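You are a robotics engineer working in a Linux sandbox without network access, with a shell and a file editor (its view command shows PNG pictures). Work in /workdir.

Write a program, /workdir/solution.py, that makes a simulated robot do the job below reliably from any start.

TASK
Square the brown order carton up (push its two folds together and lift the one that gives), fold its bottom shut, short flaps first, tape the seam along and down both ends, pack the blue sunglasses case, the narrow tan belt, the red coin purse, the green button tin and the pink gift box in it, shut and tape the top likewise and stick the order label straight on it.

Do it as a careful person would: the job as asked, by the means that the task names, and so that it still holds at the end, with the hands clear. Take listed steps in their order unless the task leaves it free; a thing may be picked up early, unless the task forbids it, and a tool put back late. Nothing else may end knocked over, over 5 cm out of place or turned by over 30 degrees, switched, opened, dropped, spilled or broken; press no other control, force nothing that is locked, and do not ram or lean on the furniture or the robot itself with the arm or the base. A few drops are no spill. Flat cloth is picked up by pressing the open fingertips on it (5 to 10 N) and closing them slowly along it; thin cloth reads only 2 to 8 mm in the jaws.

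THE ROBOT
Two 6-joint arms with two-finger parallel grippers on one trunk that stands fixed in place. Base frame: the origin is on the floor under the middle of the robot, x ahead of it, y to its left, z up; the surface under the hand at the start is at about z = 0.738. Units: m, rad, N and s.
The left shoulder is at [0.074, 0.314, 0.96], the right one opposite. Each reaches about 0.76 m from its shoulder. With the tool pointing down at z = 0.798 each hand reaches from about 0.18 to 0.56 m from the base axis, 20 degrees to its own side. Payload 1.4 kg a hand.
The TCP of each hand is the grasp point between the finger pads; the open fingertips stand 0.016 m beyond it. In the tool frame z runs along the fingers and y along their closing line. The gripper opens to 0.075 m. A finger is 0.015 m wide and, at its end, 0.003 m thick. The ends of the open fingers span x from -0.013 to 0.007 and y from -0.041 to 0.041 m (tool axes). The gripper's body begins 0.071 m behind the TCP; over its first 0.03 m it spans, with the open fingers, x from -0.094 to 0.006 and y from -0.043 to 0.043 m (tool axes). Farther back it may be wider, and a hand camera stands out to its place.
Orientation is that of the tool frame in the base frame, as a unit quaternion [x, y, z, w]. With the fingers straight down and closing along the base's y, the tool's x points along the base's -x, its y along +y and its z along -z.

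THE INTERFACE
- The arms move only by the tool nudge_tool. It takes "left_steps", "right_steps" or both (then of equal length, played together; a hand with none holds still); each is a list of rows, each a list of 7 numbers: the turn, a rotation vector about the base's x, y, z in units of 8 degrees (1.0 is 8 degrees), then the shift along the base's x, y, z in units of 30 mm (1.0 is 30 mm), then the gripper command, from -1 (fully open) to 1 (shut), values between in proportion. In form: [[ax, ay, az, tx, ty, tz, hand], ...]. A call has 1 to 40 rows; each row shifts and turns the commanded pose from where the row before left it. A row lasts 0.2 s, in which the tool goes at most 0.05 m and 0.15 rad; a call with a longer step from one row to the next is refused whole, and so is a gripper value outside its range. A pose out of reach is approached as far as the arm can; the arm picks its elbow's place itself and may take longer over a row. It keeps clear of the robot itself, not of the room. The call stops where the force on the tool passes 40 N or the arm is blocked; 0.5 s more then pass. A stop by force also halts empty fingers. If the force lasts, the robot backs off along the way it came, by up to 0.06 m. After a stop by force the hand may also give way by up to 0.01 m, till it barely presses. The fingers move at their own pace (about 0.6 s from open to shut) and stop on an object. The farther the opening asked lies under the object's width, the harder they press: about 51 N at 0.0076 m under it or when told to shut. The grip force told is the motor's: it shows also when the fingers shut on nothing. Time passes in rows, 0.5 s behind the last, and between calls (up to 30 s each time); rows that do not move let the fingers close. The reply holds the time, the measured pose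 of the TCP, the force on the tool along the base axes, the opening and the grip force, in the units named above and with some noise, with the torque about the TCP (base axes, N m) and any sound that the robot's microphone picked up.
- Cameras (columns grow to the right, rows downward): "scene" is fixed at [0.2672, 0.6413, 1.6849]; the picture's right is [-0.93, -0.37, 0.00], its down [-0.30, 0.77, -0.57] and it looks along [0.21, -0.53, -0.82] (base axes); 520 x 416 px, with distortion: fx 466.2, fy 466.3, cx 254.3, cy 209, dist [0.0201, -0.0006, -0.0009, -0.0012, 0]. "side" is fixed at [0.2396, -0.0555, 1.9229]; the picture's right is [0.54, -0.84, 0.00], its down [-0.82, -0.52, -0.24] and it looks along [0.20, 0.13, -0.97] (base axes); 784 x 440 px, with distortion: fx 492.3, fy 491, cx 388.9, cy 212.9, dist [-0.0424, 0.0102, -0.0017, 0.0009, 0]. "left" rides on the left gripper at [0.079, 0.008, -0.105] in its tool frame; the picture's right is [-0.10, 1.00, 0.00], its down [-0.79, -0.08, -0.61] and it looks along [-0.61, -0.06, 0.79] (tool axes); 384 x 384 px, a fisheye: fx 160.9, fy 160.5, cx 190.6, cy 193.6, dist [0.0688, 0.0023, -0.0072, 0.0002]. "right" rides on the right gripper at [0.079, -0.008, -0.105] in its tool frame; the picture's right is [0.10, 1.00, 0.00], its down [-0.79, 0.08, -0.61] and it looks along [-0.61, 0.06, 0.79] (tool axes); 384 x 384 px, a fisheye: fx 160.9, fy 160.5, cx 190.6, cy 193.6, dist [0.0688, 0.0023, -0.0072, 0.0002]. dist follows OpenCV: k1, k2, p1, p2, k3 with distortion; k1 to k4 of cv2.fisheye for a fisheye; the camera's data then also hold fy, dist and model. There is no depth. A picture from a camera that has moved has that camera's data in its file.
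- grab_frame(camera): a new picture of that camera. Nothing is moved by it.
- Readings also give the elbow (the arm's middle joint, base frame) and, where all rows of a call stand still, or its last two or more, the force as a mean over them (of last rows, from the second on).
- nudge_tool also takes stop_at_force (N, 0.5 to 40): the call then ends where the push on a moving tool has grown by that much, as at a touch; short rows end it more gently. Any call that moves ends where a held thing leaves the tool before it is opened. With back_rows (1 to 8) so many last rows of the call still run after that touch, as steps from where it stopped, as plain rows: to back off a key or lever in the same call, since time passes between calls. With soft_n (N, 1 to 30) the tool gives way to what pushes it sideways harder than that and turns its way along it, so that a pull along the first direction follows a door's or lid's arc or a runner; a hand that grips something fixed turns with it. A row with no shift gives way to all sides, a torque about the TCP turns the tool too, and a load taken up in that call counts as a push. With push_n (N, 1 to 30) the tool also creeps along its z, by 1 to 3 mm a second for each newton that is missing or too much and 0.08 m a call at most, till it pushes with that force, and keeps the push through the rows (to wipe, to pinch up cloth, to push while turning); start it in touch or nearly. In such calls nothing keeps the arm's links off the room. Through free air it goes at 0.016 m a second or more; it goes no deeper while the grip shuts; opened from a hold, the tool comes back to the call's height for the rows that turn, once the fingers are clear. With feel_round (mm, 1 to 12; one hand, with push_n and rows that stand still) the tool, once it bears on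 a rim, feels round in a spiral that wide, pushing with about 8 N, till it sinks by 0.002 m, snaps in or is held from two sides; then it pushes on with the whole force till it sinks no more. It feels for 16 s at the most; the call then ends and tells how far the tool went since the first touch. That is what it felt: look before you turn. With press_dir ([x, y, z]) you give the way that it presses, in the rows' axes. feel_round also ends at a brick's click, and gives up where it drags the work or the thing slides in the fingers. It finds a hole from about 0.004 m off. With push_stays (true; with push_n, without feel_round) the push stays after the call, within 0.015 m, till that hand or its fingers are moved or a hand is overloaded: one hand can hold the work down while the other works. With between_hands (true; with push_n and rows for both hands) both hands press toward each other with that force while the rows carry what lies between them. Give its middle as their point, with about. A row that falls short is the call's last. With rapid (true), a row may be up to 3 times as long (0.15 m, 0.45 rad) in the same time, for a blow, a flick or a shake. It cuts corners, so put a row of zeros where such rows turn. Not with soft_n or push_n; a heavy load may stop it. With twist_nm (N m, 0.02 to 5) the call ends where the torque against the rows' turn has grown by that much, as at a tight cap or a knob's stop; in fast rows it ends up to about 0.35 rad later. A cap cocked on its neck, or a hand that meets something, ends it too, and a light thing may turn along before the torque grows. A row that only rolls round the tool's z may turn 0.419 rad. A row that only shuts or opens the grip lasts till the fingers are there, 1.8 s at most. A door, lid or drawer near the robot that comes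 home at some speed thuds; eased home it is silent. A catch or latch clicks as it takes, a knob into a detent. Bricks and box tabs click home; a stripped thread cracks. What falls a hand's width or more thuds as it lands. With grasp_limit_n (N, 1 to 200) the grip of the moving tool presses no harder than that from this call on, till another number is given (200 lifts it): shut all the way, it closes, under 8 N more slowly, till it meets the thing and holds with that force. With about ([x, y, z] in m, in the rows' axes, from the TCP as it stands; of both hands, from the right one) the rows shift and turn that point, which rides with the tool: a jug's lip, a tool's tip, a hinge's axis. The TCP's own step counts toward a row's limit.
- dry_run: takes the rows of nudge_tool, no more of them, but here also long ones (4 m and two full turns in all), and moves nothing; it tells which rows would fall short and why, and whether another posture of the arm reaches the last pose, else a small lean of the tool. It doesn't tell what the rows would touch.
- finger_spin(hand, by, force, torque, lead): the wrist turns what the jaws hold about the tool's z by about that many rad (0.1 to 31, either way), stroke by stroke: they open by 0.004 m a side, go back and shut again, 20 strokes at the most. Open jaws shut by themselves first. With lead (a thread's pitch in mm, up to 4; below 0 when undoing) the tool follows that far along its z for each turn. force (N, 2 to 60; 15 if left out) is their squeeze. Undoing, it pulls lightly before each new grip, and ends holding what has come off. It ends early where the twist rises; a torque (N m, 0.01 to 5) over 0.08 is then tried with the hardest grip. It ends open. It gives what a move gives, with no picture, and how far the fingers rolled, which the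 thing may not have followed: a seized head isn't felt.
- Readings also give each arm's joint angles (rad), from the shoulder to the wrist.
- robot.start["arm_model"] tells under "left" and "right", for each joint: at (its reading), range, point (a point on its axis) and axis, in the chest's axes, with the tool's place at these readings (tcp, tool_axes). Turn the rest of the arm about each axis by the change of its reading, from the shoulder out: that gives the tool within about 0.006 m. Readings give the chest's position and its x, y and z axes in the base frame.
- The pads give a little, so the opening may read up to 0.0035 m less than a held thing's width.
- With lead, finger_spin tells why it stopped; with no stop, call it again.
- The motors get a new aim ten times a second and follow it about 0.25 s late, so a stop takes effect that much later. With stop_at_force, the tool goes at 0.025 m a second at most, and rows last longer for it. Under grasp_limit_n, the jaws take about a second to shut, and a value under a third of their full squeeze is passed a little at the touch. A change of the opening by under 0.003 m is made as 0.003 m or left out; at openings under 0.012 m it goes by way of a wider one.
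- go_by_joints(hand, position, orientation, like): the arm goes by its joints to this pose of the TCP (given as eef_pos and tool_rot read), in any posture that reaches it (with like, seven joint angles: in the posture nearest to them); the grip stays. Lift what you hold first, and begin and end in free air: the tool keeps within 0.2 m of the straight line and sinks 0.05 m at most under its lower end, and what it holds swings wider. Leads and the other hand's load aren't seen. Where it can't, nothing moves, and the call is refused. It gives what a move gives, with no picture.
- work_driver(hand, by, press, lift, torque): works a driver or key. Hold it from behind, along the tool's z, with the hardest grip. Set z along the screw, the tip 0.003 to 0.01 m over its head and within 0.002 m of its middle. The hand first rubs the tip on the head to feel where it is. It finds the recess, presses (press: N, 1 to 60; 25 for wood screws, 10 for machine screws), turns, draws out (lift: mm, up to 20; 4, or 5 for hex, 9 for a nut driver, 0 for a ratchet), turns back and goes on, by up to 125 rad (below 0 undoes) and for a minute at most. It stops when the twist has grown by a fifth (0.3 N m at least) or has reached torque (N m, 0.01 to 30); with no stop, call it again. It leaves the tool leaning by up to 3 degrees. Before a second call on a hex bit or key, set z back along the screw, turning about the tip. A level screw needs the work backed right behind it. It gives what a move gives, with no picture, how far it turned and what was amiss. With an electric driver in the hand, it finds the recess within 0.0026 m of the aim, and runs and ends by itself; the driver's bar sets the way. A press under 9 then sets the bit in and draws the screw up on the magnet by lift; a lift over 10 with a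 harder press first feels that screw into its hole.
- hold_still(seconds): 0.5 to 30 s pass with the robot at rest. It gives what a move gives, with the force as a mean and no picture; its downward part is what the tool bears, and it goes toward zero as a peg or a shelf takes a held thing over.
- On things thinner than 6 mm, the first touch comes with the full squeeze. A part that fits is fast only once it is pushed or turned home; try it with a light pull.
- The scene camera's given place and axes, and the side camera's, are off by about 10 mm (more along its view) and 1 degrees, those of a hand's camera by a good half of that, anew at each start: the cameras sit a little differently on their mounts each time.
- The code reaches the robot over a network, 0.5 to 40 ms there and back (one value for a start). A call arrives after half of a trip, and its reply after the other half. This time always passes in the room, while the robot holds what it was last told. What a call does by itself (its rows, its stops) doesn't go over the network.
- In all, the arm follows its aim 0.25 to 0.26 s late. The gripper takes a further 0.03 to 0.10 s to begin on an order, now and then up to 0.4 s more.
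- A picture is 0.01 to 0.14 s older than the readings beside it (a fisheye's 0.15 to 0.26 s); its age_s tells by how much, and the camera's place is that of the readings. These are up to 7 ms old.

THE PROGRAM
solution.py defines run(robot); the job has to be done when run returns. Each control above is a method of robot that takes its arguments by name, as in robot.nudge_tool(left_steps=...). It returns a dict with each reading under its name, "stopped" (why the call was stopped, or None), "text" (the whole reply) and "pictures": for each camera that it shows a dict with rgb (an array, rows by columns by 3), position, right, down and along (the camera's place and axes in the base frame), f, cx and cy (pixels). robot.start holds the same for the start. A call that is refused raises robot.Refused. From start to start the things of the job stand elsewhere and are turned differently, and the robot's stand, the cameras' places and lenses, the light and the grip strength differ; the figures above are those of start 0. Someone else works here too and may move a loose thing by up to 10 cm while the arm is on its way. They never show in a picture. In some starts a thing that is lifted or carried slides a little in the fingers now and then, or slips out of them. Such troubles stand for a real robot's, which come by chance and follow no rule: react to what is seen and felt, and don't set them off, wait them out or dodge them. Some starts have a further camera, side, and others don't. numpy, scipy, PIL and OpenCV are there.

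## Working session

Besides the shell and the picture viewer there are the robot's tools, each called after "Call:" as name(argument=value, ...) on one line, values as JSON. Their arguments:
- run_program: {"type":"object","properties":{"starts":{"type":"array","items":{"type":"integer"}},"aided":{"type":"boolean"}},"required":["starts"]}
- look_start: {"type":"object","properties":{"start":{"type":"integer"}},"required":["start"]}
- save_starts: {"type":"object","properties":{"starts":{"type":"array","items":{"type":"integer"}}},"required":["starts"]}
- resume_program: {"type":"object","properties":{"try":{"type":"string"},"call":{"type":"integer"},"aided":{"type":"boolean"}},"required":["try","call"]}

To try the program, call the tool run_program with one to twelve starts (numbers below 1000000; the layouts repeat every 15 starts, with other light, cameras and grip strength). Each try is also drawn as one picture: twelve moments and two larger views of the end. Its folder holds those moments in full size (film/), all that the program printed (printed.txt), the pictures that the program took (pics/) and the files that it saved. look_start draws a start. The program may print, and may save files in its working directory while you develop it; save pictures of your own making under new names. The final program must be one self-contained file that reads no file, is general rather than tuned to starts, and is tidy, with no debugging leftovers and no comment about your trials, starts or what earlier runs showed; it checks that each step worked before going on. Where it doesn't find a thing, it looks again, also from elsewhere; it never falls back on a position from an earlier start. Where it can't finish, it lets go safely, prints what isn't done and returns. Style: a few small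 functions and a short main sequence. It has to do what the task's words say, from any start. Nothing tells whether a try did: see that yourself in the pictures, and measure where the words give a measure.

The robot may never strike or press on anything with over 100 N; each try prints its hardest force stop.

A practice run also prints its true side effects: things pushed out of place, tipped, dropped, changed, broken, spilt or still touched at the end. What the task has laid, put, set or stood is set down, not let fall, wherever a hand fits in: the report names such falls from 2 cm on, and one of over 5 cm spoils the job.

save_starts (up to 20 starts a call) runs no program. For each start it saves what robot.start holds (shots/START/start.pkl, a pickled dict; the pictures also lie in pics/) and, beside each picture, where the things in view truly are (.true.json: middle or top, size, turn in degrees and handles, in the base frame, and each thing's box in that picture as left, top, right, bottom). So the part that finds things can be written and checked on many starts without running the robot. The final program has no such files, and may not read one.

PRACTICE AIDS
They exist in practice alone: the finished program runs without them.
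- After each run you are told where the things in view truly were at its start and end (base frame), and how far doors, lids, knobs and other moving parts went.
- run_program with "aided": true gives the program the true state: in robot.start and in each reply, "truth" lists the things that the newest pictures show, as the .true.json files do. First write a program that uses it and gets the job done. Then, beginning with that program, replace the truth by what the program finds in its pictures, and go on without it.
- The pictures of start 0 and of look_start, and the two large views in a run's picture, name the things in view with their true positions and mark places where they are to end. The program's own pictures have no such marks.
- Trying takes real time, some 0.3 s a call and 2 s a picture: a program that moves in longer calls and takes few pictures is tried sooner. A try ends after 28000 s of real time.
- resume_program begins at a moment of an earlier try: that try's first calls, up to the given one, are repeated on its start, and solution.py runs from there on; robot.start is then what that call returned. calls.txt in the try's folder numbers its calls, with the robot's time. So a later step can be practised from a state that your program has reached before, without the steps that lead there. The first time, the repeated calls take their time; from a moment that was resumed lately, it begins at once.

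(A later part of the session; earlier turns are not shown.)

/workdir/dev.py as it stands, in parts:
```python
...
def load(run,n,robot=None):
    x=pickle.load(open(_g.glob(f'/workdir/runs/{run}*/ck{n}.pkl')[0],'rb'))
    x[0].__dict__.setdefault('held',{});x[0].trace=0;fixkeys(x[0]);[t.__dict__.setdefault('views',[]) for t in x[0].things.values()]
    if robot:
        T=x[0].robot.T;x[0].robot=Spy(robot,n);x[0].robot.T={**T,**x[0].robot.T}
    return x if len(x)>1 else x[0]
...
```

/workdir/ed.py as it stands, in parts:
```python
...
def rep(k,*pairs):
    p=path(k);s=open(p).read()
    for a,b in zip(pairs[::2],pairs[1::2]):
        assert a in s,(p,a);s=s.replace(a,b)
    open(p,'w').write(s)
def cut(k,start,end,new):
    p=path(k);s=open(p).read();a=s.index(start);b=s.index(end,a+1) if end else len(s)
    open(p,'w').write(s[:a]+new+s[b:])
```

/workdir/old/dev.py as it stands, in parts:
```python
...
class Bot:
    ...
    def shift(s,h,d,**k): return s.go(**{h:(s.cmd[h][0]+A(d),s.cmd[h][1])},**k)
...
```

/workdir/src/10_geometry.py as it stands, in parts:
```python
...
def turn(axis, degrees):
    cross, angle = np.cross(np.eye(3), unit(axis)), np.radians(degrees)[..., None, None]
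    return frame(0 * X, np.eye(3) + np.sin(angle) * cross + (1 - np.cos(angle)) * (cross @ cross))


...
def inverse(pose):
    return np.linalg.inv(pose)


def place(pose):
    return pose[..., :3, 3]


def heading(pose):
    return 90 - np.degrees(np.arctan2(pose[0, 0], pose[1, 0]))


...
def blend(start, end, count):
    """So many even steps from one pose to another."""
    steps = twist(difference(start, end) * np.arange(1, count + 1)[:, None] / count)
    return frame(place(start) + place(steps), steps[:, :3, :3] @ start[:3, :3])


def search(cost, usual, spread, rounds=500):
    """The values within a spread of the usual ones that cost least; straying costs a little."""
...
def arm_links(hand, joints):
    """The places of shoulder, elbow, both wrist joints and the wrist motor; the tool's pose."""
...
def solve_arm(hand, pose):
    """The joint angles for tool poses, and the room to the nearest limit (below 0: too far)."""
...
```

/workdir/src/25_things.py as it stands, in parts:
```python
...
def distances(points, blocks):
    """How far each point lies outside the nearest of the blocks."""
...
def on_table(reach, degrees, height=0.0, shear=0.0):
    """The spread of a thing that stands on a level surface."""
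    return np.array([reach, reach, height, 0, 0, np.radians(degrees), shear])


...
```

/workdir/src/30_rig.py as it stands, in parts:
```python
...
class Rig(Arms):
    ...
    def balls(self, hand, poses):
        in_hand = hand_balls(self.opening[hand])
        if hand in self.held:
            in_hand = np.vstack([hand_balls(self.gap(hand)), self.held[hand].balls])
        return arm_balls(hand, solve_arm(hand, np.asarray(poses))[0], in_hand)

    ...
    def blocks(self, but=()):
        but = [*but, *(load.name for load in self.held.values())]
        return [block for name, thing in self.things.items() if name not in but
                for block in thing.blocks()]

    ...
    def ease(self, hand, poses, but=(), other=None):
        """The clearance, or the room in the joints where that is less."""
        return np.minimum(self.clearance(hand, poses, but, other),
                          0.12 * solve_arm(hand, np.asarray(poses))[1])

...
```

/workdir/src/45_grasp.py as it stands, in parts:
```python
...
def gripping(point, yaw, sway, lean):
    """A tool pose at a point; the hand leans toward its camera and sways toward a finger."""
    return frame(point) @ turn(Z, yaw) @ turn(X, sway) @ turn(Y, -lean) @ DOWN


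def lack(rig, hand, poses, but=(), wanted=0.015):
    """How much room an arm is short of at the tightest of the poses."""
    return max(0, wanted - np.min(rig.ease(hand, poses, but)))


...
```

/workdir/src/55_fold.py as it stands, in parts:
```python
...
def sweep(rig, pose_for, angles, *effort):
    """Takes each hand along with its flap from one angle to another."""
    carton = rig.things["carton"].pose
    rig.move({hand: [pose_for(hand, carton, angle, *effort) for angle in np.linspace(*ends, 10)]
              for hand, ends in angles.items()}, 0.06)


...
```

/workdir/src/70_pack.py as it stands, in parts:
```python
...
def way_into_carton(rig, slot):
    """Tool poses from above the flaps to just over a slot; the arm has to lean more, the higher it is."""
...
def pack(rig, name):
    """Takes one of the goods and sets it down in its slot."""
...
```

```bash
cd /workdir && cat src/70_pack.py src/80_label.py src/90_main.py seq.py dev.py
```

```text
# ---------------------------------------------------------------- packing

EASY_REACH, GRIP_HEIGHT = 0.43, 0.022
FLOOR = shift(z=0.0065 - WALL / 2)
# Where each thing goes on the carton's floor. The left end stays free for its flap to swing in.
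SLOTS = {"sunglasses case": (-0.028, -0.04, 0), "belt": (-0.062, 0.036, 0),
         "gift box": (0.002, 0.038, 0), "button tin": (-0.062, 0.036, 0.028),
         "coin purse": (-0.028, -0.04, 0.034)}


def find_tray(rig):
    outlooks = [(LEFT, offset) for offset in ((-0.2, 0.1, 0.25), (0, -0.2, 0.25), (-0.05, 0, 0.3))]
    return find(rig, "tray", outlooks, on_table(0.11, 30), 0.5)


def find_goods(rig):
    """Finds the tray afresh, and the things on it."""
    tray, floor = rig.things["tray"], find_tray(rig) @ shift(z=TRAY_FLOOR)
    tray.shape = tray_shape(laden=False)
    for name, good in GOODS.items():
        rig.things[name] = Thing(good_shape(*good), floor)
        spot(rig.things[name], tray.views, on_table(0.12, 90), 0.35, 4000)


def drag_tray(rig, goal):
    """Pinches the tray's rim and slides the tray to a pose."""
    tray = rig.things["tray"]
    grips = np.array([gripping(point, quarter + 90 * (abs(point[0]) > 0.1), 0, lean)
                      for point in np.delete(outline(TRAY, 0.019, grown=-0.002), np.s_[::6], 0)
                      for quarter in (0, 180) for lean in (0, 12, 25)])
    rig.opening[LEFT] = 0.03
    poses = np.array([tray.pose @ grips, goal @ grips])
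    ease = rig.ease(LEFT, np.vstack([poses, poses @ BACK]), ["tray", "table", *GOODS]).min(0)
    ease = np.minimum(ease, rig.clearance(LEFT, poses[0], ["tray", "table"]) + 0.005)
    grip = grips[(np.minimum(ease, 0.02) - 0.02 * grips[:, 2, 2]).argmax()]
    take(rig, LEFT, "tray", grip, 0.003, 30)
    rig.move({LEFT: goal @ grip}, 0.04)
    rig.grip(LEFT, 0.02)
    rig.move({LEFT: goal @ grip @ BACK})
    tray.pose = goal


def near_place(rig):
    """Where the tray is out of the way, and near enough to take things from it from above."""
    def pose(x, y):
        return shift(x, y) @ rig.things["tray"].pose

    def cost(*values):
        too_far = norm((place(pose(*values)) - arm_base(LEFT))[:2]) - EASY_REACH
        return 0.3 * max(0, too_far) + misplaced(rig, "tray", pose(*values), but=GOODS)

    return pose(*search(cost, (0, 0), (0.25, 0.25)))


def fetch_tray(rig):
    tray = rig.things["tray"]
    rig.park(RIGHT)
    find_goods(rig)
    if tray.home is None:
        tray.home = tray.pose
    goal = near_place(rig)
    if effort(tray.pose, goal) > 0.03:
        drag_tray(rig, goal)
        find_goods(rig)
    if norm(place(tray.pose - goal)) > 0.035:
        raise Trouble("the tray has not come near")


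def return_tray(rig):
    for tolerance in (0.02, 0.03, 0.04):
        if effort(find_tray(rig), rig.things["tray"].home) < tolerance:
            return
        drag_tray(rig, rig.things["tray"].home)
    raise Trouble("the tray is not back in its place")


def plan_grip(rig, name, lean):
    """A grip on one of the goods, in its frame, that leans about so much."""
    def grip(yaw, sway, lean):
        return gripping(GRIP_HEIGHT * Z, yaw, sway, lean)

    def cost(*values):
        pose = rig.things[name].pose @ grip(*values)
        return (lack(rig, LEFT, [pose, pose @ BACK], [name, "tray", "table"], 0.012)
                + 0.0001 * (abs(values[1]) + abs(values[2] - lean)))

    plan = GOODS[name][1]
    choices = [search(cost, (yaw, 0, lean), (45 if len(plan) == 1 else 4, 10, 45 - lean), 150)
               for yaw in range(0, 360, 90 if plan[0] == plan[-1] else 180)]
    return grip(*min(choices, key=lambda values: cost(*values)))


def way_into_carton(rig, slot):
    """Tool poses from above the flaps to just over a slot; the arm has to lean more, the higher it is."""
    def pose(height, x, y, *angles):
        return floor @ gripping((x, y, height + GRIP_HEIGHT), *angles)

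    floor, values, way = rig.things["carton"].pose @ FLOOR, (*slot[:2], 180, 0, -400 * slot[0]), []
    for height in np.linspace(slot[2] + 0.025, 0.225, 6):
        values = search(lambda *values: lack(rig, LEFT, pose(height, *values), ["table"]),
                        values, (0.025, 0.02, 15, 12, 15) if way else (0, 0, 8, 10, 8), 250)
        way.insert(0, pose(height, *values))
    return np.array(way)


def pack(rig, name):
    """Takes one of the goods and sets it down in its slot."""
    good, width = rig.things[name], GOODS[name][1][-1]
    find(rig, name, [(LEFT, (-0.14, 0.07, 0.19)), (LEFT, (-0.03, -0.14, 0.2))], on_table(0.11, 90), 0.4)
    rig.opening[LEFT] = width
    slanted = way_into_carton(rig, SLOTS[name])[-1]
    rig.opening[LEFT] = WIDE
    grip = plan_grip(rig, name, np.degrees(np.arcsin(-slanted[2, 0])))
    take(rig, LEFT, name, grip, width, 20)
    rig.carry(LEFT, name, grip, np.insert(good.edges(), 3, 0, axis=1))
    rig.move({LEFT: [shift(z=0.015) @ rig.pose[LEFT], shift(z=0.015) @ rig.pose[LEFT] @ BACK]}, 0.08)
    rig.reach({LEFT: way_into_carton(rig, SLOTS[name])[0]})
    find(rig, "carton", [(RIGHT, (-0.08, -0.33, 0.27)), (LEFT, None)], SHOVED, 0.5)
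    way = way_into_carton(rig, SLOTS[name])
    lowest = apply(inverse(rig.things["carton"].pose @ FLOOR) @ way[-1] @ inverse(grip), good.edges())
    rig.move({LEFT: [*way, shift(z=SLOTS[name][2] + 0.002 - lowest[:, 2].min()) @ way[-1]]}, 0.06)
    if rig.gap(LEFT) < 0.01:
        raise Trouble(f"the {name} has slipped out")
    rig.release(LEFT, width + 0.012)
    rig.move({LEFT: way[::-1]}, 0.1)
    del rig.things[name]


# ---------------------------------------------------------------- the label

PINCHED = shift(0.014 - LABEL[0] / 2)
DROOPING = PINCHED @ turn(Y, 45) @ inverse(PINCHED)
PEELING = shift([0, -0.03, -0.05, -0.05], 0, [0, 0.01, 0.05, 0.12])
LAYING = shift([0.036, 0.036, 0.018, 0.006, 0], 0, [0.1, 0.077, 0.057, 0.034, 0.013])
LEAVING = shift([-0.04, -0.1], 0, [0.013, 0.063])
LABEL_OUTLOOKS = [(LEFT, (x, 0.14, 0.17)) for x in (-0.06, 0.06)]


def pinching(tilt, yaw, side):
    """A grip on the label's free end, in the label's frame."""
    return (PINCHED @ turn(Y, tilt) @ turn(Z, yaw) @ pointing(0 * X, X, side * Z)
            @ inverse(FINGERTIP))


def label_place(rig):
    """The middle of the near top flap."""
    return rig.things["carton"].pose @ TOP @ shift(0, 0.041)


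def peel_label(rig):
    """Draws the label off its feeder with a grip that also serves for laying it down."""
    def cost(tilt, yaw, side):
        grip = pinching(tilt, yaw, side)
        return (lack(rig, RIGHT, feeder.pose @ [grip @ BACK, *(PEELING @ grip)], ["label feeder"], 0.02)
                + lack(rig, RIGHT, label_place(rig) @ LAYING[:-1] @ pinching(35, yaw, side)))

    feeder, rig.opening[RIGHT] = rig.things["label feeder"], 0.035
    find(rig, "label feeder", [(RIGHT, (-0.12, y, 0.18)) for y in (-0.08, 0.1)], on_table(0.11, 30), 0.4)
    choices = [search(cost, (25, 0, side), (20, 50, 0)) for side in (-1, 1)]
    tilt, yaw, side = min(choices, key=lambda values: cost(*values))
    take(rig, RIGHT, "label feeder", pinching(tilt, yaw, side), 0)
    rig.move({RIGHT: feeder.pose @ PEELING @ pinching(tilt, yaw, side)}, 0.04)
    label = rig.things["label"] = Thing(label_shape(DROOPING), feeder.pose)
    rig.carry(RIGHT, "label", pinching(35, yaw, side), np.insert(label.edges(), 3, 0.005, axis=1))


def dabbing(label, x, y, height, press=0):
    return fingertips(LEFT, label, (x, y, height), turn(Z, 200) @ turn(Y, -25), -press * Z)


def lay_label(rig):
    """Lays the label down from its far end, and holds it there while the fingers slip off it."""
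    label, hovering, grip = rig.things["label"], label_place(rig) @ LAYING[0], rig.held[RIGHT].grip
    rig.reach({RIGHT: hovering @ grip})
    label.pose, rig.opening[LEFT] = hovering, 0
    grip = inverse(find(rig, "label", LABEL_OUTLOOKS, on_table(0.02, 12), 0.45)) @ hovering @ grip
    spot(rig.things["carton"], label.views, SHOVED, 0.55)
    label.pose = label_place(rig)
    rig.go(LEFT, dabbing(label.pose, 0.1, 0, 0.05))
    rig.move({RIGHT: label.pose @ LAYING @ grip}, 0.04)
    rig.move({LEFT: [dabbing(label.pose, 0.015, 0, 0.03), dabbing(label.pose, 0.015, 0, 0, 8)]}, 0.06)
    rig.release(RIGHT, 0.008)
    rig.move({RIGHT: label.pose @ LEAVING @ grip}, 0.025)
    rig.move({LEFT: dabbing(label.pose, 0.015, 0, 0.03)})


def stick_label(rig):
    """Presses the label on all over, and checks that it lies straight."""
    if RIGHT in rig.held:
        lay_label(rig)
    target = label_place(rig)
    rig.things["label"] = Thing(label_shape(), target)
    spots = list(itertools.product(np.linspace(0.048, -0.048, 7), (0, -0.026, 0.026)))
    rig.reach({LEFT: dabbing(target, *spots[0], 0.03)})
    rig.move({LEFT: [dabbing(target, *spot, *step) for spot in spots
                     for step in ((0.015, 0), (0, 7), (0, 7), (0, 7), (0.015, 0), (0.015, 0))]})
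    label = find(rig, "label", LABEL_OUTLOOKS, on_table(0.03, 20), 0.45)
    spot(rig.things["carton"], rig.things["label"].views, SHOVED, 0.55)
    if abs(heading(inverse(label_place(rig)) @ label)) > 8:
        raise Defeat("the label has stuck crooked")


# ---------------------------------------------------------------- the job

STEPS = [("finding the things", map_table),
         ("squaring the carton up", square_up),
         ("standing it bottom up", tip_over, spread_on),
         ("folding the short bottom flaps", fold_short_flaps, OPEN),
         ("folding the long bottom flaps", fold_long_flaps, OPEN),
         ("taping the bottom", tape_shut, OPEN),
         ("turning the carton upright", turn_upright),
         ("fetching the tray", fetch_tray),
         *[(f"packing the {name}", pack, name) for name in SLOTS],
         ("putting the tray back", return_tray),
         ("folding the short top flaps", fold_short_flaps, SHUT),
         ("folding the long top flaps", fold_long_flaps, SHUT),
         ("taping the top", tape_shut, SHUT),
         ("taking the label", peel_label),
         ("sticking it on", stick_label)]


def run(robot):
    rig = Rig(robot)
    for number, (_, *step) in enumerate(STEPS):
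        try:
            insist(rig, *step)
        except Defeat as trouble:
            print(f"Stopping: {trouble}. Not done:", ", ".join(name for name, *_ in STEPS[number:]))
            break
    with contextlib.suppress(Trouble):
        let_go(rig)
        for hand in HANDS:
            rig.park(hand)
from dev import *
import dev
def inspect(rig,far=True):
    if not isinstance(rig.robot,Spy): return
    C=rig.things['carton'].pose;ims=[]
    for h,t,o in((LEFT,(0,0,.05),(0,-.03,.2)),(LEFT,(.12,0,.02),(.17,-.13*(heading(C)>120),.13)),(RIGHT,(-.12,0,.02),(-.17,.04,.13))):
        rig.park(OTHER[h]) if len(ims)!=1 else 0
        rig.aim(h,apply(C,t),C[:3,:3]@o);v=rig.look(h)[0]
        F=C@(shift(z=.053) if not t[0] else shift(np.sign(t[0])*.123,0,0)@turn(Z,90*np.sign(t[0]))@turn(X,90))
        ims.append(ortho(v,F,(-.14,.14) if not t[0] else (-.07,.07),(-.09,.09),.0005))
    show(ims,3,'tape.png')
def goods(rig):
    if not isinstance(rig.robot,Spy): return
    F=inverse(true_pose(rig.robot.T,'carton',rig.things['carton'].pose)@FLOOR)
    print('   ',*['%s%s t%s'%(n[-4:],(apply(F,t['centre'])*1000).round().astype(int),t.get('tilt')) for n in SLOTS for t in [rig.robot.T[NAMES[n]]] if norm(apply(F,t['centre']))<.2])
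def lb(rig,tag):
    t=rig.robot.T['order label'];C=true_pose(rig.robot.T,'carton',rig.things['carton'].pose)@TOP
    print(tag,(apply(inverse(C),t['centre'])*1000).round(),'yaw %.0f'%((t['yaw']-heading(C))%180-90),'tilt',t['tilt'],t['foot_top_z'])
AFTER_STEP.update(pack=lambda r:r.robot.T and goods(r),stick_label=lambda r:r.robot.T and lb(r,'LABEL'))
"""dev helpers: loads src/*.py into this namespace, wraps the robot to log truth and to checkpoint."""
import glob as _g, pickle, os, time, sys, copy
for _f in sorted(_g.glob('/workdir/src/[0-9]*.py')): exec(compile(open(_f).read(),_f,'exec'))
np.set_printoptions(precision=3,suppress=True,linewidth=200)
A=np.array;rad=np.radians;deg=np.degrees
NAMES={'sunglasses case':'blue sunglasses case','belt':'narrow tan belt','coin purse':'red coin purse','button tin':'green button tin','gift box':'pink gift box','tape gun':'red tape gun','label':'order label','label feeder':'order label','tray':'cream picking tray'}
class Spy:
    """stands in for robot: counts calls, keeps truth, prints unusual reply lines"""
    def __init__(s,robot,n=0):
        s.r=robot;s.start=robot.start;s.Refused=robot.Refused;s.n=n;s.T={};s.now={};s.took(robot.start,False)
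    def took(s,r,show=True):
        if 'truth' in r:
            s.now={t['name'].replace('brown order carton ',''):t for t in r['truth']};s.T.update(s.now)
        extra=[l for l in r['text'].split('\n') if not l.startswith(('time','left_','right_','chest','stops so','taken')) and 'joints allow' not in l]
        if extra and show:print('  #',s.n,extra)
    def __getattr__(s,k):
        if k.startswith('__') or k=='r': raise AttributeError(k)
        def f(**kw):
            s.n+=1;r=getattr(s.r,k)(**kw);s.took(r);return r
        return f
    def __getstate__(s): return dict(n=s.n,T=s.T,now=s.now)
_look=Rig.look
def _look2(s,*hands):
    V=_look(s,*hands);os.makedirs('v',exist_ok=True)
    for i,v in enumerate(V):
        v.truth=dict(s.robot.now);v.n=s.robot.n-len(V)+1+i;v.things={k:Thing(t.shape,t.pose) for k,t in s.things.items()}
        pickle.dump(v,open('v/%04d.pkl'%v.n,'wb'));cv2.imwrite('v/%04d.png'%v.n,v.rgb[...,::-1])
    return V
Rig.look=_look2
def snap(rig,*cams):
    os.makedirs('v',exist_ok=True)
    for c in cams or ['scene']: cv2.imwrite('v/%04d.png'%(rig.robot.n+1),rig.robot.grab_frame(camera=c)['pictures'][c]['rgb'][...,::-1])
def ang(rig): return ' '.join(''.join(w[0] for w in k.split())+'=%d'%t['now'] for k,t in sorted(rig.robot.now.items()) if 'now' in t and abs(t['now'])>1.9 and not(getattr(rig,'trace',0)==2 and abs(t['now']-90)<4) and k not in('back wall','right wall'))
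def st(rig,tag,hands=HANDS):
    c=rig.robot.now.get('brown order carton',{})
    print(rig.robot.n,tag,*[f"{h[0].upper()}{rig.force(h).round().astype(int)}" for h in hands],'|',ang(rig),c.get('centre',''),c.get('yaw',''),c.get('tilt',''),gunst(rig),flush=True)
def gunst(rig):
    if RIGHT not in rig.held or not np.allclose(rig.held[RIGHT].grip,SECOND_GRIP) or not hasattr(rig,'gauge'): return ''
    G=rig.felt_pose(RIGHT)@inverse(SECOND_GRIP);top=rig.things['carton'].pose@shift(z=WALL/2+CARD/2);F=inverse(top)@G@ROLLER;t=rig.robot.now.get('red tape gun')
    mm=lambda v:(A(v)*1000).round().astype(int)
    return 'roller %s lam %.0f tilt %.0f'%(mm(place(F)),deg(np.arctan2(-F[0,0],-F[2,0])),deg(F[2,2]))+(' inhand %s %s'%tuple(mm(apply(inverse(G)@rig.gauge,[t['centre'],t['handles'][0]]))) if t else '')+' Ltip %s'%mm(place(inverse(top)@rig.felt_pose(LEFT)@FINGERTIP))
def save(rig,*more):
    pickle.dump((rig,*more),open('ck%d.pkl'%rig.robot.n,'wb'));print('CK',rig.robot.n,'t=%.0f'%rig.reading['time'])
def fixkeys(r):
    RIG[0]=r;r.held={h:l for h,l in getattr(r,'held',{}).items() if isinstance(l,Load)};[t.__dict__.setdefault(k,v) for t in r.things.values() for k,v in(('home',None),('score',0))]
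    if 'label feeder' not in r.things: r.things['label feeder']=r.things.pop('label')
def load(run,n,robot=None):
    x=pickle.load(open(_g.glob(f'/workdir/runs/{run}*/ck{n}.pkl')[0],'rb'))
    x[0].__dict__.setdefault('held',{});x[0].trace=0;fixkeys(x[0]);[t.__dict__.setdefault('views',[]) for t in x[0].things.values()]
    if robot:
        T=x[0].robot.T;x[0].robot=Spy(robot,n);x[0].robot.T={**T,**x[0].robot.T}
    return x if len(x)>1 else x[0]
def view(run,n): return pickle.load(open(_g.glob(f'/workdir/runs/{run}*/v/{n:04d}.pkl')[0],'rb'))
def dmm(a,b): d=difference(a,b);return '%s %s'%((d[:3]*1000).round().astype(int),deg(d[3:]).round(1))
_play=Arms.play
def _play2(s,paths,**o):
    for h,P in paths.items():
        q,m=solve_arm(h,A(P))
        if m.min()<0.02: print('!! reach',s.robot.n+1,h,m.argmin(),len(P),m.min().round(2),q[m.argmin()])
    r=None
    try: _play(s,paths,**o)
    except Trouble as e: r=e
    with open('log.pkl','ab') as f: pickle.dump(dict(n=s.robot.n,opening=dict(s.opening),sent=dict(s.sent),pose=dict(s.pose),felt={h:s.felt_pose(h) for h in HANDS},truth=s.robot.now,r={k:v for k,v in s.reading.items() if k not in('pictures','truth')}),f)
    if getattr(s,'trace',0): st(s,sys._getframe(2).f_code.co_name)
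    if r: raise r
Arms.play=_play2
def log(run):
    out=[]
    with open(_g.glob(f'/workdir/runs/{run}*/log.pkl')[0],'rb') as f:
        while True:
            try: out.append(pickle.load(f))
            except EOFError: return out
def ortho(v,F,xr,yr,res=0.0005,grid=0.02):
    """picture of the plane z=0 of frame F; x to the right, y up"""
    x,y=np.meshgrid(np.arange(*xr,res),np.arange(yr[1],yr[0],-res))
    p=v.pixels(apply(F,np.stack([x,y,0*x],-1))).astype(np.float32)
    im=cv2.remap(v.rgb,p[...,0],p[...,1],cv2.INTER_CUBIC)
    if grid:
        for gx in np.arange(-1,1,grid):
            for gy in np.arange(-1,1,grid):
                cv2.circle(im,(int(round((gx-xr[0])/res)),int(round((yr[1]-gy)/res))),1 if min(abs(gx),abs(gy))>1e-6 else 2,(0,0,255),-1)
    return im
def show(ims,cols=2,to='/workdir/tmp/a.png'):
    rows=[np.hstack(ims[i:i+cols]) for i in range(0,len(ims),cols)];W=max(r.shape[1] for r in rows)
    cv2.imwrite(to,np.vstack([np.pad(r,((0,0),(0,W-r.shape[1]),(0,0))) for r in rows])[...,::-1])
def overlay(v,shape,pose,k=2):
    im=v.rgb.copy();im[v.clear==0]//=2;im=cv2.resize(im,None,fx=k,fy=k,interpolation=2)
    for c,w,p,*f in shape.marks:
        if f: d=apply(inverse(pose),place(v.pose))-p;p=p[dot(d,f[0])*dot(d,f[1])<0]
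        for q in (v.pixels(apply(pose,p))+.5)*k-.5: cv2.circle(im,q.round().astype(int).tolist(),1,(0,0,255) if w>0 else (255,0,255),-1)
    return im
def true_pose(T,name,near):
    """truth in the frame convention of the program (the symmetric variant nearest to `near`)"""
    if name=='carton':
        c=T.get('brown order carton');w=T.get('back wall')
        if not(c and w): return None
        if w['now']>170: return frame(w['pivot'][:2]+[c['foot_top_z'][0]])@turn(Z,deg(np.arctan2(-w['axis'][1],-w['axis'][0])))@shift(0,.205,0)
        F=pointing((A(c['centre'])+w['centre'])/2,w['axis'],np.cross(w['axis'],A(w['pivot'])-w['centre']));V=A([F@turn(a,d) for a,d in((X,0),(X,180),(Y,180),(Z,180))])
    elif NAMES.get(name) in T:
        t=T[NAMES[name]];F=frame(t['centre'])@turn(Z,t['yaw'])
        if name in GOODS or name=='tray': F=F@shift(z=-t['size'][2]/2)
        V=F@turn(Z,np.arange(0,360,1 if name in('belt','button tin') else 90))
    else: return None
    return V[effort(near,V).argmin()]
_spot=spot;_fit=fit;LAST={}
def fit(views,shape,*a):
    if not views: return a[0],1
    r=_fit(views,shape,*a);len(views)==1 and print('  [%.2f]'%r[1],end='');LAST['fit']=r
    if len(views)<6 and os.path.isdir('v'): show([overlay(v,shape,r[0]) for v in views],3,'v/fit%04d.png'%views[-1].n)
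    return r
def spot(t,views,*a):
    if not views: return True
    rig=RIG[0];name=next((k for k,v in rig.things.items() if v is t),'carton');conf=sys._getframe(1).f_code.co_name=='confirm'
    before=t.pose;ok=_spot(t,views,*a);T={}
    if conf and t is rig.things['carton']: print('  (before %.2f)'%t.score,end='');return ok
    for v in views:T.update(v.truth)
    F=true_pose(T,name,t.pose);G=getattr(rig,'gauge',None)
    if G is None and F is not None and ok: rig.__dict__.setdefault('pairs',[]).append((place(F),place(t.pose)))
    if G is not None or not ok or name in('board','table') or not T:
        print('  see',rig.robot.n,name,'%.2f'%LAST['fit'][1],'' if ok else 'NO',place(t.pose)[:2],'%.0f'%heading(t.pose),'skew %.0f'%t.skew if abs(t.skew)>.1 else '','moved %.0f'%(1000*norm(place(before)-place(t.pose))),'err '+dmm(G@F,t.pose) if F is not None and G is not None else '',flush=True)
    if G is None and name=='tray' and hasattr(rig,'pairs'):
        a,b=map(A,zip(*rig.pairs));ca,cb=(a-a.mean(0))@[1,1j,0],(b-b.mean(0))@[1,1j,0]
        rig.gauge=frame(b[0])@turn(Z,deg(np.angle((cb*ca.conj()).sum())))@frame(-a[0]);print('  gauge',dmm(np.eye(4),rig.gauge),((apply(rig.gauge,a)-b)[1:,:2]*1000).round().ravel())
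    return ok
RIG=[None];_insist=insist
def insist(rig,step,*d):
    def logged(rig,*d):
        try: r=step(rig,*d)
        except Trouble as e:
            print('TROUBLE',rig.robot.n,e,[f.name for f in __import__('traceback').extract_tb(e.__traceback__)][1:]);st(rig,'  state');snap(rig)
            rig.troubles=getattr(rig,'troubles',0)+1
            if rig.troubles>=getattr(rig,'patience',5): raise Abort()
            raise
        st(rig,'DONE '+step.__name__);AFTER_STEP.get(step.__name__,len)(rig) if step.__name__ in AFTER_STEP else 0;save(rig);return r
    return _insist(rig,logged,*d)
class Abort(Exception): pass
AFTER_STEP={}
def steps(rig,first=0,last=99):
    RIG[0]=rig;rig.troubles=0
    try:
        for i,(name,*s) in list(enumerate(STEPS))[first:last]: print('STEP',i,name);insist(rig,*s)
        if last==99: let_go(rig);[rig.park(h) for h in HANDS];print('ALL DONE')
    except (Abort,Trouble,Defeat) as e: print('GAVE UP',e)
def why(s,h,P):
    q,m=solve_arm(h,P);M,R=s.balls(h,P);o=[]
    for k,b in [*[(k,t.blocks()) for k,t in s.things.items()],('body',BODY)]:
        d=distances(M,b)-R
        if k=='body': d[:7]=1
        if d.min()<.012:o.append('%s #%d %.0f'%(k,d.argmin(),1000*d.min()))
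    return '%s room %.2f %s %s all %.0f'%(h,m,q.round(1) if m<.1 else '',o,1000*s.clearance(h,P,other=s.pose[OTHER[h]]))
_go=Rig.go
def _go2(s,h,goals):
    try: return _go(s,h,goals)
    except Trouble: print('  WHY goal',why(s,h,np.reshape(goals,(-1,4,4))[0]),'| from',why(s,h,s.pose[h]));raise
Rig.go=_go2
def wire(v,shape,pose,k=4,size=700):
    E=edge_points(shape.blocks,12);px=(v.pixels(apply(pose,E))+.5)*k-.5;im=cv2.resize(v.rgb,None,fx=k,fy=k,interpolation=2)
    for q in px: cv2.circle(im,q.round().astype(int).tolist(),1,(0,0,255),-1)
    c=(px.min(0)+px.max(0))/2;r=int(np.ptp(px,axis=0).max()+60)
    return cv2.resize(cv2.getRectSubPix(im,(r,r),tuple(c)),(size,size),interpolation=cv2.INTER_AREA)
```

```bash
cd /workdir && cat ed.py && cat tmp/t.py && cat mock.py && ls runs/093_start68 | head -50 && grep -n -A8 "STEP 10" runs/093_start68/out.txt
```

```text
"""tiny editing helpers"""
import glob
def path(k): return k if '.' in k else glob.glob(f'/workdir/src/{k}*')[0]
def rep(k,*pairs):
    p=path(k);s=open(p).read()
    for a,b in zip(pairs[::2],pairs[1::2]):
        assert a in s,(p,a);s=s.replace(a,b)
    open(p,'w').write(s)
def cut(k,start,end,new):
    p=path(k);s=open(p).read();a=s.index(start);b=s.index(end,a+1) if end else len(s)
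    open(p,'w').write(s[:a]+new+s[b:])
from mock import *
import seq,dev,io
dev.snap=dev.save=dev.st=lambda *a:0
for s in map(int,sys.argv[1:] or (15,16,17,20,21,22,24,25,26,28,29)):
    rig=mocked(pickle.load(open(f'tmp/rig{s}.pkl','rb')));t=time.time();f=io.StringIO();rig.patience=2
    with contextlib.redirect_stdout(f): steps(rig,1)
    print('==',s,'t %.0f cpu %.0f'%(rig.robot.t,time.time()-t),*['\n'+l for l in f.getvalue().split('\n') if l and not l.startswith(('STEP','ALL','  tape'))])
"""kinematics-only stand-in, to check reach and routes offline"""
import dev
from dev import *
_take=dev.take;_crease=dev.crease;_look_at=dev.look_at
class Mock:
    class Refused(Exception): pass
    def __init__(s,poses): s.P=dict(poses);s.g={h:.075 for h in HANDS};s.t=0;s.n=0;s.now={};s.T={};s.start=s.read()
    def read(s):
        r=dict(text='',stopped=None,time=s.t,heard='rip')
        for h in HANDS: r.update({h+'_eef_pos':place(s.P[h]),h+'_joint angles':np.insert(solve_arm(h,s.P[h])[0],2,0),h+'_wrist_force':[0,7*SIDE[h],0],h+'_wrist_torque':[0,0,0],h+'_finger_gap':s.g[h]})
        return r
    def nudge_tool(s,**k):
        s.n+=1
        for h in HANDS:
            for r in map(A,k.get(h+'_steps',[])):
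                assert norm(r[3:6])*.03<=.05 and rad(norm(r[:3])*8)<=.15,r
                s.P[h]=frame(place(s.P[h])+.03*r[3:6],Rotation.from_rotvec(rad(8*r[:3])).as_matrix()@s.P[h][:3,:3]);s.g[h]=max((1-r[6])*WIDE/2,getattr(s,'w',0))
        s.t+=.5+.2*max(len(k.get(h+'_steps',[])) for h in HANDS);return s.read()
    def hold_still(s,seconds): s.t+=seconds;s.n+=1;return s.read()
def mocked(rig):
    fixkeys(rig)
    rig.__dict__.setdefault("held",{});rig.things["tray"].shape=tray_shape();rig.offsets={h:np.zeros(6) for h in HANDS};rig.sent=dict(rig.pose);rig.robot=Mock(rig.pose);rig.reading=rig.robot.start
    [t.__dict__.setdefault("views",[]) for t in rig.things.values()]
    Rig.look=lambda s,*h:[];dev.spot=lambda *a:True
    def play(s,paths,**o):
        for h,P in paths.items():
            q,m=solve_arm(h,A(P));w=[f.function for f in __import__('inspect').stack(0)[1:4]]
            if m.min()<0.02: print('!! reach',w,h,m.argmin(),len(P),m.min().round(2),q[m.argmin()])
            th,s.things=s.things,{k:t for k,t in s.things.items() if k=='board'}
            c=s.clearance(h,A(P),other=A(paths.get(OTHER[h],s.pose[OTHER[h]])));c2=s.clearance(h,A(P));s.things=th
            if c.min()<.003: print('!! near',w,h,c.argmin(),len(P),c.min().round(3),'arm' if c2.min()>c.min() else 'body/board')
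        return dev._play(s,paths,**o)
    def take(rig,h,n,g,w,*a): rig.robot.w=w;return _take(rig,h,n,g,w,*a)
    dev.take=take;dev.contrast=lambda *a:np.ones(3);dev.look_at=lambda *a:_look_at(*a) or [0]
    def crease(rig,f,a,*m): rig.move({h:f(h,rig.things['carton'].pose,a[h]) for h in HANDS});return _crease(rig,f,a,*m)
    dev.crease=crease;Arms.play=play;return rig
calls.txt
ck104.pkl
ck123.pkl
ck174.pkl
ck260.pkl
ck282.pkl
ck299.pkl
ck305.pkl
ck32.pkl
ck330.pkl
ck355.pkl
ck372.pkl
ck399.pkl
ck420.pkl
ck441.pkl
ck462.pkl
ck483.pkl
ck504.pkl
ck530.pkl
ck549.pkl
ck601.pkl
ck676.pkl
ck698.pkl
ck715.pkl
ck721.pkl
ck733.pkl
ck757.pkl
ck78.pkl
film
film.png
log.pkl
out.txt
pics
printed.txt
solution.py
v
117:STEP 10 packing the gift box
118-  see 447 gift box 0.91  [0.419 0.351] 78  moved 2 err [-1  3  0] [ 0.   0.  -3.1]
119-  [0.96]  [0.96]  see 450 gift box 0.91  [0.419 0.349] 79  moved 2 err [-1  1  0] [ 0.   0.  -1.5]
120-  see 459 carton 0.71  [ 0.445 -0.   ] 87 skew -1 moved 12 err [ 1 -2 -1] [-0.   0.  -3.6]
121-  # 460 ['the left forearm leant on something, up to 6 N']
122-462 DONE pack L[ 2 -2  2] R[-1  0 -1] | bbf=90 lw=87 [0.539, -0.003, 0.791] -93.0 90 
123-    case[-33 -38  16] t3 belt[-58  43  13] t0  box[-1 36 10] t0
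124-CK 462 t=830
125-STEP 11 packing the button tin
```

```bash
cd /workdir && ./py -c "
from ed import *
cut('55','    print(\"  short\"','    sweep(rig, pose_for, {hand: (angles[hand], sprung)','')
" && cat > tmp/gb.py <<'E'
from dev import *
rig=load('093_start68',441)
h=place(rig.things['carton'].pose)[2]
print(place(rig.things['carton'].pose),heading(rig.things['carton'].pose))
for k in ('tray',*GOODS): rig.things.pop(k,None)
for x,y,yaw in ((.445,0,87),(.44,.02,92),(.44,.05,95),(.44,.05,80),(.42,.05,80),(.44,.08,90),(.44,.02,75),(.44,.02,105),(.41,.02,92)):
    rig.things['carton'].pose=shift(x,y,h)@turn(Z,yaw);o=[]
    for name,slot in [*SLOTS.items(),('gift box',(-.005,.038,0)),('gift box',(.002,.03,0))]:
        rig.opening[LEFT]=GOODS[name][1][-1]
        way=way_into_carton(rig,slot);way=np.vstack([way,[shift(z=-.023)@way[-1]]])
        o.append('%d'%(1000*rig.ease(LEFT,way,['table']).min()))
        if name=='gift box' and slot[0]==.002 and slot[1]>.035: g=(1000*rig.ease(LEFT,way,['table'])).round()
    print(x,y,yaw,o,g)
E
./py tmp/gb.py; grep -h "leant\|lean" runs/09[0-3]*/out.txt | sort | uniq -c
```

```text
[0.443 0.011 0.79 ] 88.49946089140893
0.445 0 87 ['4', '2', '4', '7', '6', '6', '0'] [15. 16. 15. 15. 15.  7.  4.]
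0.44 0.02 92 ['5', '2', '2', '7', '6', '4', '0'] [15. 15. 16. 16. 15.  8.  2.]
0.44 0.05 95 ['5', '2', '2', '8', '6', '4', '0'] [15. 15. 15. 16. 15.  8.  2.]
0.44 0.05 80 ['0', '2', '7', '8', '6', '7', '5'] [15. 16. 15. 15. 15.  7.  7.]
0.42 0.05 80 ['0', '2', '7', '8', '6', '7', '4'] [15. 15. 15. 15. 15.  7.  7.]
0.44 0.08 90 ['2', '2', '7', '8', '6', '7', '2'] [15. 15. 15. 15. 15.  7.  7.]
0.44 0.02 75 ['0', '2', '7', '8', '6', '7', '6'] [15. 15. 15. 15. 15.  8.  8.]
0.44 0.02 105 ['5', '2', '-3', '8', '6', '-2', '-4'] [15. 15. 15. 16. 15.  7. -3.]
0.41 0.02 92 ['5', '2', '0', '8', '6', '2', '-1'] [15. 15. 15. 15. 15.  8.  1.]
      1   # 460 ['the left forearm leant on something, up to 5 N']
      1   # 460 ['the left forearm leant on something, up to 6 N']
```

```bash
cd /workdir && cat > tmp/gb.py <<'E'
from dev import *
rig=load('093_start68',441)
h=place(rig.things['carton'].pose)[2]
for k in ('tray',*GOODS): rig.things.pop(k,None)
def lim(P):
    M,R=rig.balls(LEFT,P);d=distances(M,rig.things['carton'].blocks())-R;C=inverse(rig.things['carton'].pose@FLOOR)
    return ' '.join('#%d:%d'%(i,1000*d[i]) for i in d.argsort()[:4])
for x,y,yaw in ((.445,0,87),(.44,.05,95),(.44,.05,80),(.44,.02,105)):
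    rig.things['carton'].pose=shift(x,y,h)@turn(Z,yaw);print(x,y,yaw)
    floor=rig.things['carton'].pose@FLOOR
    for name,slot in [*list(SLOTS.items())[:3]]:
      rig.opening[LEFT]=GOODS[name][1][-1]
      for sp in ((0,0,8,10,8),(0,0,25,12,12),(.008,.005,25,12,12)):
        def pose(height,x,y,*a): return floor@gripping((x,y,height+GRIP_HEIGHT),*a)
        v=search(lambda *v:lack(rig,LEFT,[pose(slot[2]+d,*v) for d in (.002,.025)],['table']),(*slot[:2],180,0,-400*slot[0]),sp,400)
        print('   ',name,v,lim(pose(slot[2]+.002,*v)),'|',lim(pose(slot[2]+.025,*v)))
E
./py tmp/gb.py
```

```text
0.445 0 87
    sunglasses case [ -0.028  -0.04  180.937  10.     13.643] #17:5 #11:5 #30:6 #23:6 | #17:5 #23:6 #16:7 #22:8
    sunglasses case [ -0.028  -0.04  182.675  10.709  14.276] #30:6 #17:6 #23:6 #24:6 | #17:6 #23:6 #16:7 #22:7
    sunglasses case [ -0.026  -0.038 183.226   9.923  15.55 ] #30:6 #23:6 #51:6 #17:7 | #23:6 #51:6 #17:7 #22:8
    belt [ -0.062   0.036 178.171  -7.909  25.086] #29:3 #12:3 #39:4 #35:5 | #29:3 #39:4 #35:5 #38:5
    belt [ -0.062   0.036 176.433  -7.544  25.823] #29:3 #12:3 #35:3 #39:4 | #29:3 #35:3 #39:4 #28:5
    belt [ -0.062   0.033 177.423  -5.756  26.404] #12:4 #29:4 #35:4 #39:6 | #29:4 #35:4 #39:6 #28:7
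    gift box [  0.002   0.038 181.197  -9.001  -0.341] #51:6 #11:6 #29:6 #35:7 | #51:6 #29:6 #35:7 #28:8
    gift box [  0.002   0.038 198.904  -6.959  -2.3  ] #29:8 #51:8 #11:8 #18:9 | #29:8 #51:8 #28:10 #27:11
    gift box [ -0.001   0.035 176.811  -9.656   1.586] #11:7 #51:7 #35:7 #12:8 | #51:7 #35:7 #34:9 #29:10
0.44 0.05 95
    sunglasses case [ -0.028  -0.04  181.068  10.     11.091] #17:5 #30:5 #11:5 #23:6 | #17:5 #23:6 #16:7 #22:7
    sunglasses case [ -0.028  -0.04  164.111  10.324   9.327] #30:5 #17:6 #16:7 #24:8 | #17:6 #16:7 #51:8 #15:9
    sunglasses case [ -0.029  -0.038 180.745   9.269  14.755] #30:6 #17:6 #24:7 #11:7 | #17:6 #23:8 #16:8 #51:9
    belt [ -0.062   0.036 177.706  -7.863  25.486] #12:3 #29:3 #35:4 #39:4 | #29:3 #35:4 #39:4 #38:5
    belt [ -0.062   0.036 176.354  -7.556  27.215] #29:3 #12:3 #35:3 #28:5 | #29:3 #35:3 #28:5 #34:6
    belt [ -0.062   0.033 176.777  -5.771  28.555] #12:4 #35:4 #29:4 #34:7 | #35:4 #29:4 #34:7 #28:7
    gift box [  0.002   0.038 182.475  -7.864  -0.044] #29:5 #51:5 #11:5 #28:7 | #29:5 #51:5 #28:7 #35:7
    gift box [  0.002   0.038 198.577  -7.575  -1.832] #29:8 #51:9 #18:9 #11:9 | #29:8 #51:9 #28:10 #27:11
    gift box [  0.      0.037 198.95   -7.495  -1.176] #51:9 #11:9 #29:9 #18:9 | #51:9 #29:9 #28:11 #27:12
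0.44 0.05 80
    sunglasses case [ -0.028  -0.04  182.689  10.     15.839] #11:1 #17:5 #23:5 #24:6 | #17:5 #23:5 #16:7 #22:7
    sunglasses case [ -0.028  -0.04  182.512  11.704  16.356] #11:6 #30:6 #24:6 #51:7 | #51:7 #17:7 #23:8 #16:8
    sunglasses case [ -0.025  -0.038 162.015  11.316   6.282] #24:7 #30:7 #11:8 #39:9 | #39:9 #17:9 #51:10 #16:11
    belt [ -0.062   0.036 176.999  -7.697  25.166] #12:3 #29:3 #39:3 #35:4 | #29:3 #39:3 #35:4 #38:4
    belt [ -0.062   0.036 175.587  -7.547  31.687] #12:4 #29:4 #35:4 #28:6 | #29:4 #35:4 #28:6 #34:6
    belt [ -0.063   0.034 177.063  -6.25   27.385] #29:4 #12:4 #35:4 #28:6 | #29:4 #35:4 #28:6 #34:7
    gift box [  0.002   0.038 182.087 -10.     -1.161] #29:7 #51:7 #18:8 #12:8 | #29:7 #51:7 #28:9 #35:9
    gift box [  0.002   0.038 184.733  -9.786  -1.767] #11:7 #29:7 #51:8 #18:8 | #29:7 #51:8 #28:9 #27:10
    gift box [  0.      0.035 187.359  -7.22   -1.546] #29:9 #11:9 #51:9 #18:9 | #29:9 #51:9 #28:11 #27:13
0.44 0.02 105
    sunglasses case [ -0.028  -0.04  181.111  10.     11.312] #17:5 #30:5 #23:6 #16:7 | #17:5 #23:6 #16:7 #22:7
    sunglasses case [ -0.028  -0.04  182.345  10.808  14.284] #30:6 #17:6 #23:6 #24:7 | #17:6 #23:6 #16:7 #22:8
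    sunglasses case [ -0.023  -0.037 164.728   9.695   7.87 ] #24:8 #17:8 #30:8 #16:10 | #17:8 #16:10 #39:11 #15:11
    belt [ -0.062   0.036 178.054  -7.918  25.33 ] #29:3 #12:3 #39:4 #35:5 | #29:3 #39:4 #35:5 #38:5
    belt [ -0.062   0.036 176.124  -7.569  27.036] #12:3 #35:3 #29:3 #34:5 | #35:3 #29:3 #34:5 #28:5
    belt [ -0.061   0.033 177.52   -5.597  26.82 ] #29:4 #12:4 #35:4 #28:7 | #29:4 #35:4 #28:7 #34:7
    gift box [  0.002   0.038 181.78   -5.294   1.284] #11:2 #29:2 #51:3 #35:4 | #29:2 #51:3 #35:4 #28:5
    gift box [  0.002   0.038 200.244  -8.013  -0.787] #51:7 #11:7 #18:9 #29:9 | #51:7 #29:9 #28:10 #27:12
    gift box [  0.001   0.04  201.043  -9.525  -0.872] #51:7 #11:7 #18:8 #12:8 | #51:7 #29:9 #28:10 #27:11
```

```bash
cd /workdir && ./py - <<'E'
from ed import *
cut('70','def way_into_carton','def pack(','''def way_into_carton(rig, slot):
    """Tool poses from above the flaps to just over a slot; the arm has to lean more, the higher it is."""
    def pose(height, x, y, *angles):
        return carton.pose @ FLOOR @ gripping((x, y, height + GRIP_HEIGHT), *angles)

    def cost(*values):
        poses = np.array([pose(height - lower, *values) for lower in (0, 0 if way else HOVER)])
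        wrist_motor = arm_links(LEFT, solve_arm(LEFT, poses)[0])[4]
        return max(lack(rig, LEFT, poses, ["table"]), 0.064 - distances(wrist_motor, carton.blocks()).min())

    carton, values, way = rig.things["carton"], (*slot[:2], 180, 0, -400 * slot[0]), []
    for height in np.linspace(slot[2] + HOVER, 0.225, 6):
        values = search(cost, values, (0.025, 0.02, 15, 12, 15) if way else (0, 0, 18, 12, 10), 250)
        way.insert(0, pose(height, *values))
    return np.array(way)


''')
rep('70','EASY_REACH, GRIP_HEIGHT = 0.43, 0.022','EASY_REACH, GRIP_HEIGHT, HOVER = 0.43, 0.022, 0.025',
 '(LEFT, None)], SHOVED, 0.5)','(LEFT, None)], on_table(0.11, 25), 0.5)')
E
cat > tmp/gb.py <<'E'
from dev import *
rig=load('093_start68',441)
h=place(rig.things['carton'].pose)[2]
for k in ('tray',*GOODS): rig.things.pop(k,None)
for x,y,yaw in ((.445,0,87),(.44,.02,92),(.44,.05,95),(.44,.05,80),(.44,.1,100),(.44,.02,105),(.44,-.03,87)):
    rig.things['carton'].pose=C=shift(x,y,h)@turn(Z,yaw);o=[]
    for name,slot in SLOTS.items():
        rig.opening[LEFT]=GOODS[name][1][-1]
        way=way_into_carton(rig,slot);way=np.vstack([way,[shift(z=-.023)@way[-1]]])
        P=np.vstack([blend(a,b,4) for a,b in zip(way,way[1:])])
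        M,R=rig.balls(LEFT,P);d=distances(M,rig.things['carton'].blocks())-R;L=inverse(C)@way[-1]
        o.append('%d/%d y%d s%d l%d'%(1000*d[:,12:].min(),1000*d[:,:12].min(),deg(np.arctan2(L[0,1],-L[1,1])),deg(L[2,1]),deg(-L[2,0])))
    print(x,y,yaw,o)
E
./py tmp/gb.py
```

```text
0.445 0 87 ['4/13 y6 s11 l18', '2/25 y-2 s-6 l26', '2/12 y5 s-4 l1', '10/20 y-3 s-11 l27', '8/33 y2 s11 l11']
0.44 0.02 92 ['5/14 y4 s11 l17', '2/28 y-3 s-6 l26', '4/14 y15 s-4 l1', '11/21 y-6 s-11 l28', '8/35 y2 s11 l12']
0.44 0.05 95 ['5/14 y5 s11 l16', '2/19 y-2 s-6 l23', '4/14 y15 s-4 l1', '10/21 y-5 s-11 l28', '8/34 y2 s11 l11']
0.44 0.05 80 ['2/11 y12 s11 l20', '2/18 y-3 s-6 l25', '5/14 y3 s-7 l0', '8/19 y-1 s-10 l25', '8/30 y2 s11 l12']
0.44 0.1 100 ['5/14 y5 s11 l16', '2/27 y-2 s-6 l26', '4/14 y15 s-4 l1', '10/21 y-6 s-11 l28', '8/34 y1 s11 l11']
0.44 0.02 105 ['5/14 y-1 s10 l15', '2/18 y-2 s-6 l24', '0/9 y4 s-1 l3', '11/29 y-7 s-11 l29', '8/41 y3 s11 l14']
0.44 -0.03 87 ['5/14 y4 s11 l17', '2/27 y-3 s-6 l27', '4/14 y16 s-5 l0', '10/21 y-4 s-11 l27', '8/35 y2 s11 l13']
```

```bash
cd /workdir && (./py tmp/t.py 15 17 21 24 26 29 > tmp/m1.txt 2>&1 & ./py tmp/t.py 16 20 22 25 28 > tmp/m2.txt 2>&1; wait); cat tmp/m1.txt tmp/m2.txt | cut -c1-200
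```

```text
Traceback (most recent call last):
  File "/workdir/tmp/t.py", line 6, in <module>
    with contextlib.redirect_stdout(f): steps(rig,1)
                                        ~~~~~^^^^^^^
  File "/workdir/dev.py", line 141, in steps
    for i,(name,*s) in list(enumerate(STEPS))[first:last]: print('STEP',i,name);insist(rig,*s)
                                                                                ~~~~~~^^^^^^^^
  File "/workdir/dev.py", line 135, in insist
    return _insist(rig,logged,*d)
  File "/workdir/src/45_grasp.py", line 59, in insist
    return step(rig, *details)
  File "/workdir/dev.py", line 128, in logged
    try: r=step(rig,*d)
           ~~~~^^^^^^^^
  File "/workdir/src/70_pack.py", line 58, in fetch_tray
    find_goods(rig)
    ~~~~~~~~~~^^^^^
  File "/workdir/src/70_pack.py", line 18, in find_goods
    tray, floor = rig.things["tray"], find_tray(rig) @ shift(z=TRAY_FLOOR)
                                      ~~~~~~~~~^^^^^
  File "/workdir/src/70_pack.py", line 13, in find_tray
    return find(rig, "tray", outlooks, on_table(0.11, 30), 0.5)
  File "/workdir/src/40_find.py", line 53, in find
    view.hide(carton.pose, 1.1 * np.sort(carton.edges(), 0)[[0, -1]])
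    ^^^^^^^^^
AttributeError: 'int' object has no attribute 'hide'
Traceback (most recent call last):
  File "/workdir/tmp/t.py", line 6, in <module>
    with contextlib.redirect_stdout(f): steps(rig,1)
                                        ~~~~~^^^^^^^
  File "/workdir/dev.py", line 141, in steps
    for i,(name,*s) in list(enumerate(STEPS))[first:last]: print('STEP',i,name);insist(rig,*s)
                                                                                ~~~~~~^^^^^^^^
  File "/workdir/dev.py", line 135, in insist
    return _insist(rig,logged,*d)
  File "/workdir/src/45_grasp.py", line 59, in insist
    return step(rig, *details)
  File "/workdir/dev.py", line 128, in logged
    try: r=step(rig,*d)
           ~~~~^^^^^^^^
  File "/workdir/src/70_pack.py", line 58, in fetch_tray
    find_goods(rig)
    ~~~~~~~~~~^^^^^
  File "/workdir/src/70_pack.py", line 18, in find_goods
    tray, floor = rig.things["tray"], find_tray(rig) @ shift(z=TRAY_FLOOR)
                                      ~~~~~~~~~^^^^^
  File "/workdir/src/70_pack.py", line 13, in find_tray
    return find(rig, "tray", outlooks, on_table(0.11, 30), 0.5)
  File "/workdir/src/40_find.py", line 53, in find
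    view.hide(carton.pose, 1.1 * np.sort(carton.edges(), 0)[[0, -1]])
    ^^^^^^^^^
AttributeError: 'int' object has no attribute 'hide'
```

```bash
cd /workdir && ./py -c "
from ed import *
rep('mock.py','_look_at(*a) or [0]','_look_at(*a) or [type(\"V\",(),dict(hide=lambda *a:0))()]')
" && (./py tmp/t.py 24 15 17 21 26 29 > tmp/m1.txt 2>&1 & ./py tmp/t.py 16 20 22 25 28 > tmp/m2.txt 2>&1; wait); cat tmp/m1.txt tmp/m2.txt | cut -c1-200
```

```text
Still running in the background as job /tmp/bash_jobs.1000/bcb9016698ed (pid 15538).
```

```bash
cd /workdir && cat tmp/m1.txt tmp/m2.txt | cut -c1-200; grep -n "CK\|STEP" runs/093_start69/out.txt | head -30
```

```text
== 24 t 1007 cpu 102 
!! near ['move', 'roll', 'tape_seam'] right 5 6 0.001 body/board
== 15 t 984 cpu 103 
!! near ['move', 'roll', 'tape_seam'] right 5 6 -0.001 body/board
== 17 t 948 cpu 103 
!! near ['move', 'roll', 'tape_seam'] right 5 6 -0.001 body/board
== 21 t 1031 cpu 106 
!! near ['move', 'roll', 'tape_seam'] right 5 6 0.003 body/board
== 26 t 1008 cpu 98
== 29 t 958 cpu 92
== 16 t 995 cpu 103
== 20 t 946 cpu 102 
!! reach ['move', 'square_up', 'logged'] right 1 2 -0.01 [0.468 0.744 0.739 1.542 1.653 0.467]
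== 22 t 980 cpu 105
== 25 t 986 cpu 105
== 28 t 1014 cpu 99
1:STEP 0 finding the things
6:CK 32 t=31
7:STEP 1 squaring the carton up
17:CK 126 t=208
20:CK 126 t=208
21:STEP 2 standing it bottom up
24:CK 152 t=247
27:CK 152 t=247
28:STEP 3 folding the short bottom flaps
33:CK 171 t=289
34:STEP 4 folding the long bottom flaps
40:CK 223 t=379
41:STEP 5 taping the bottom
```

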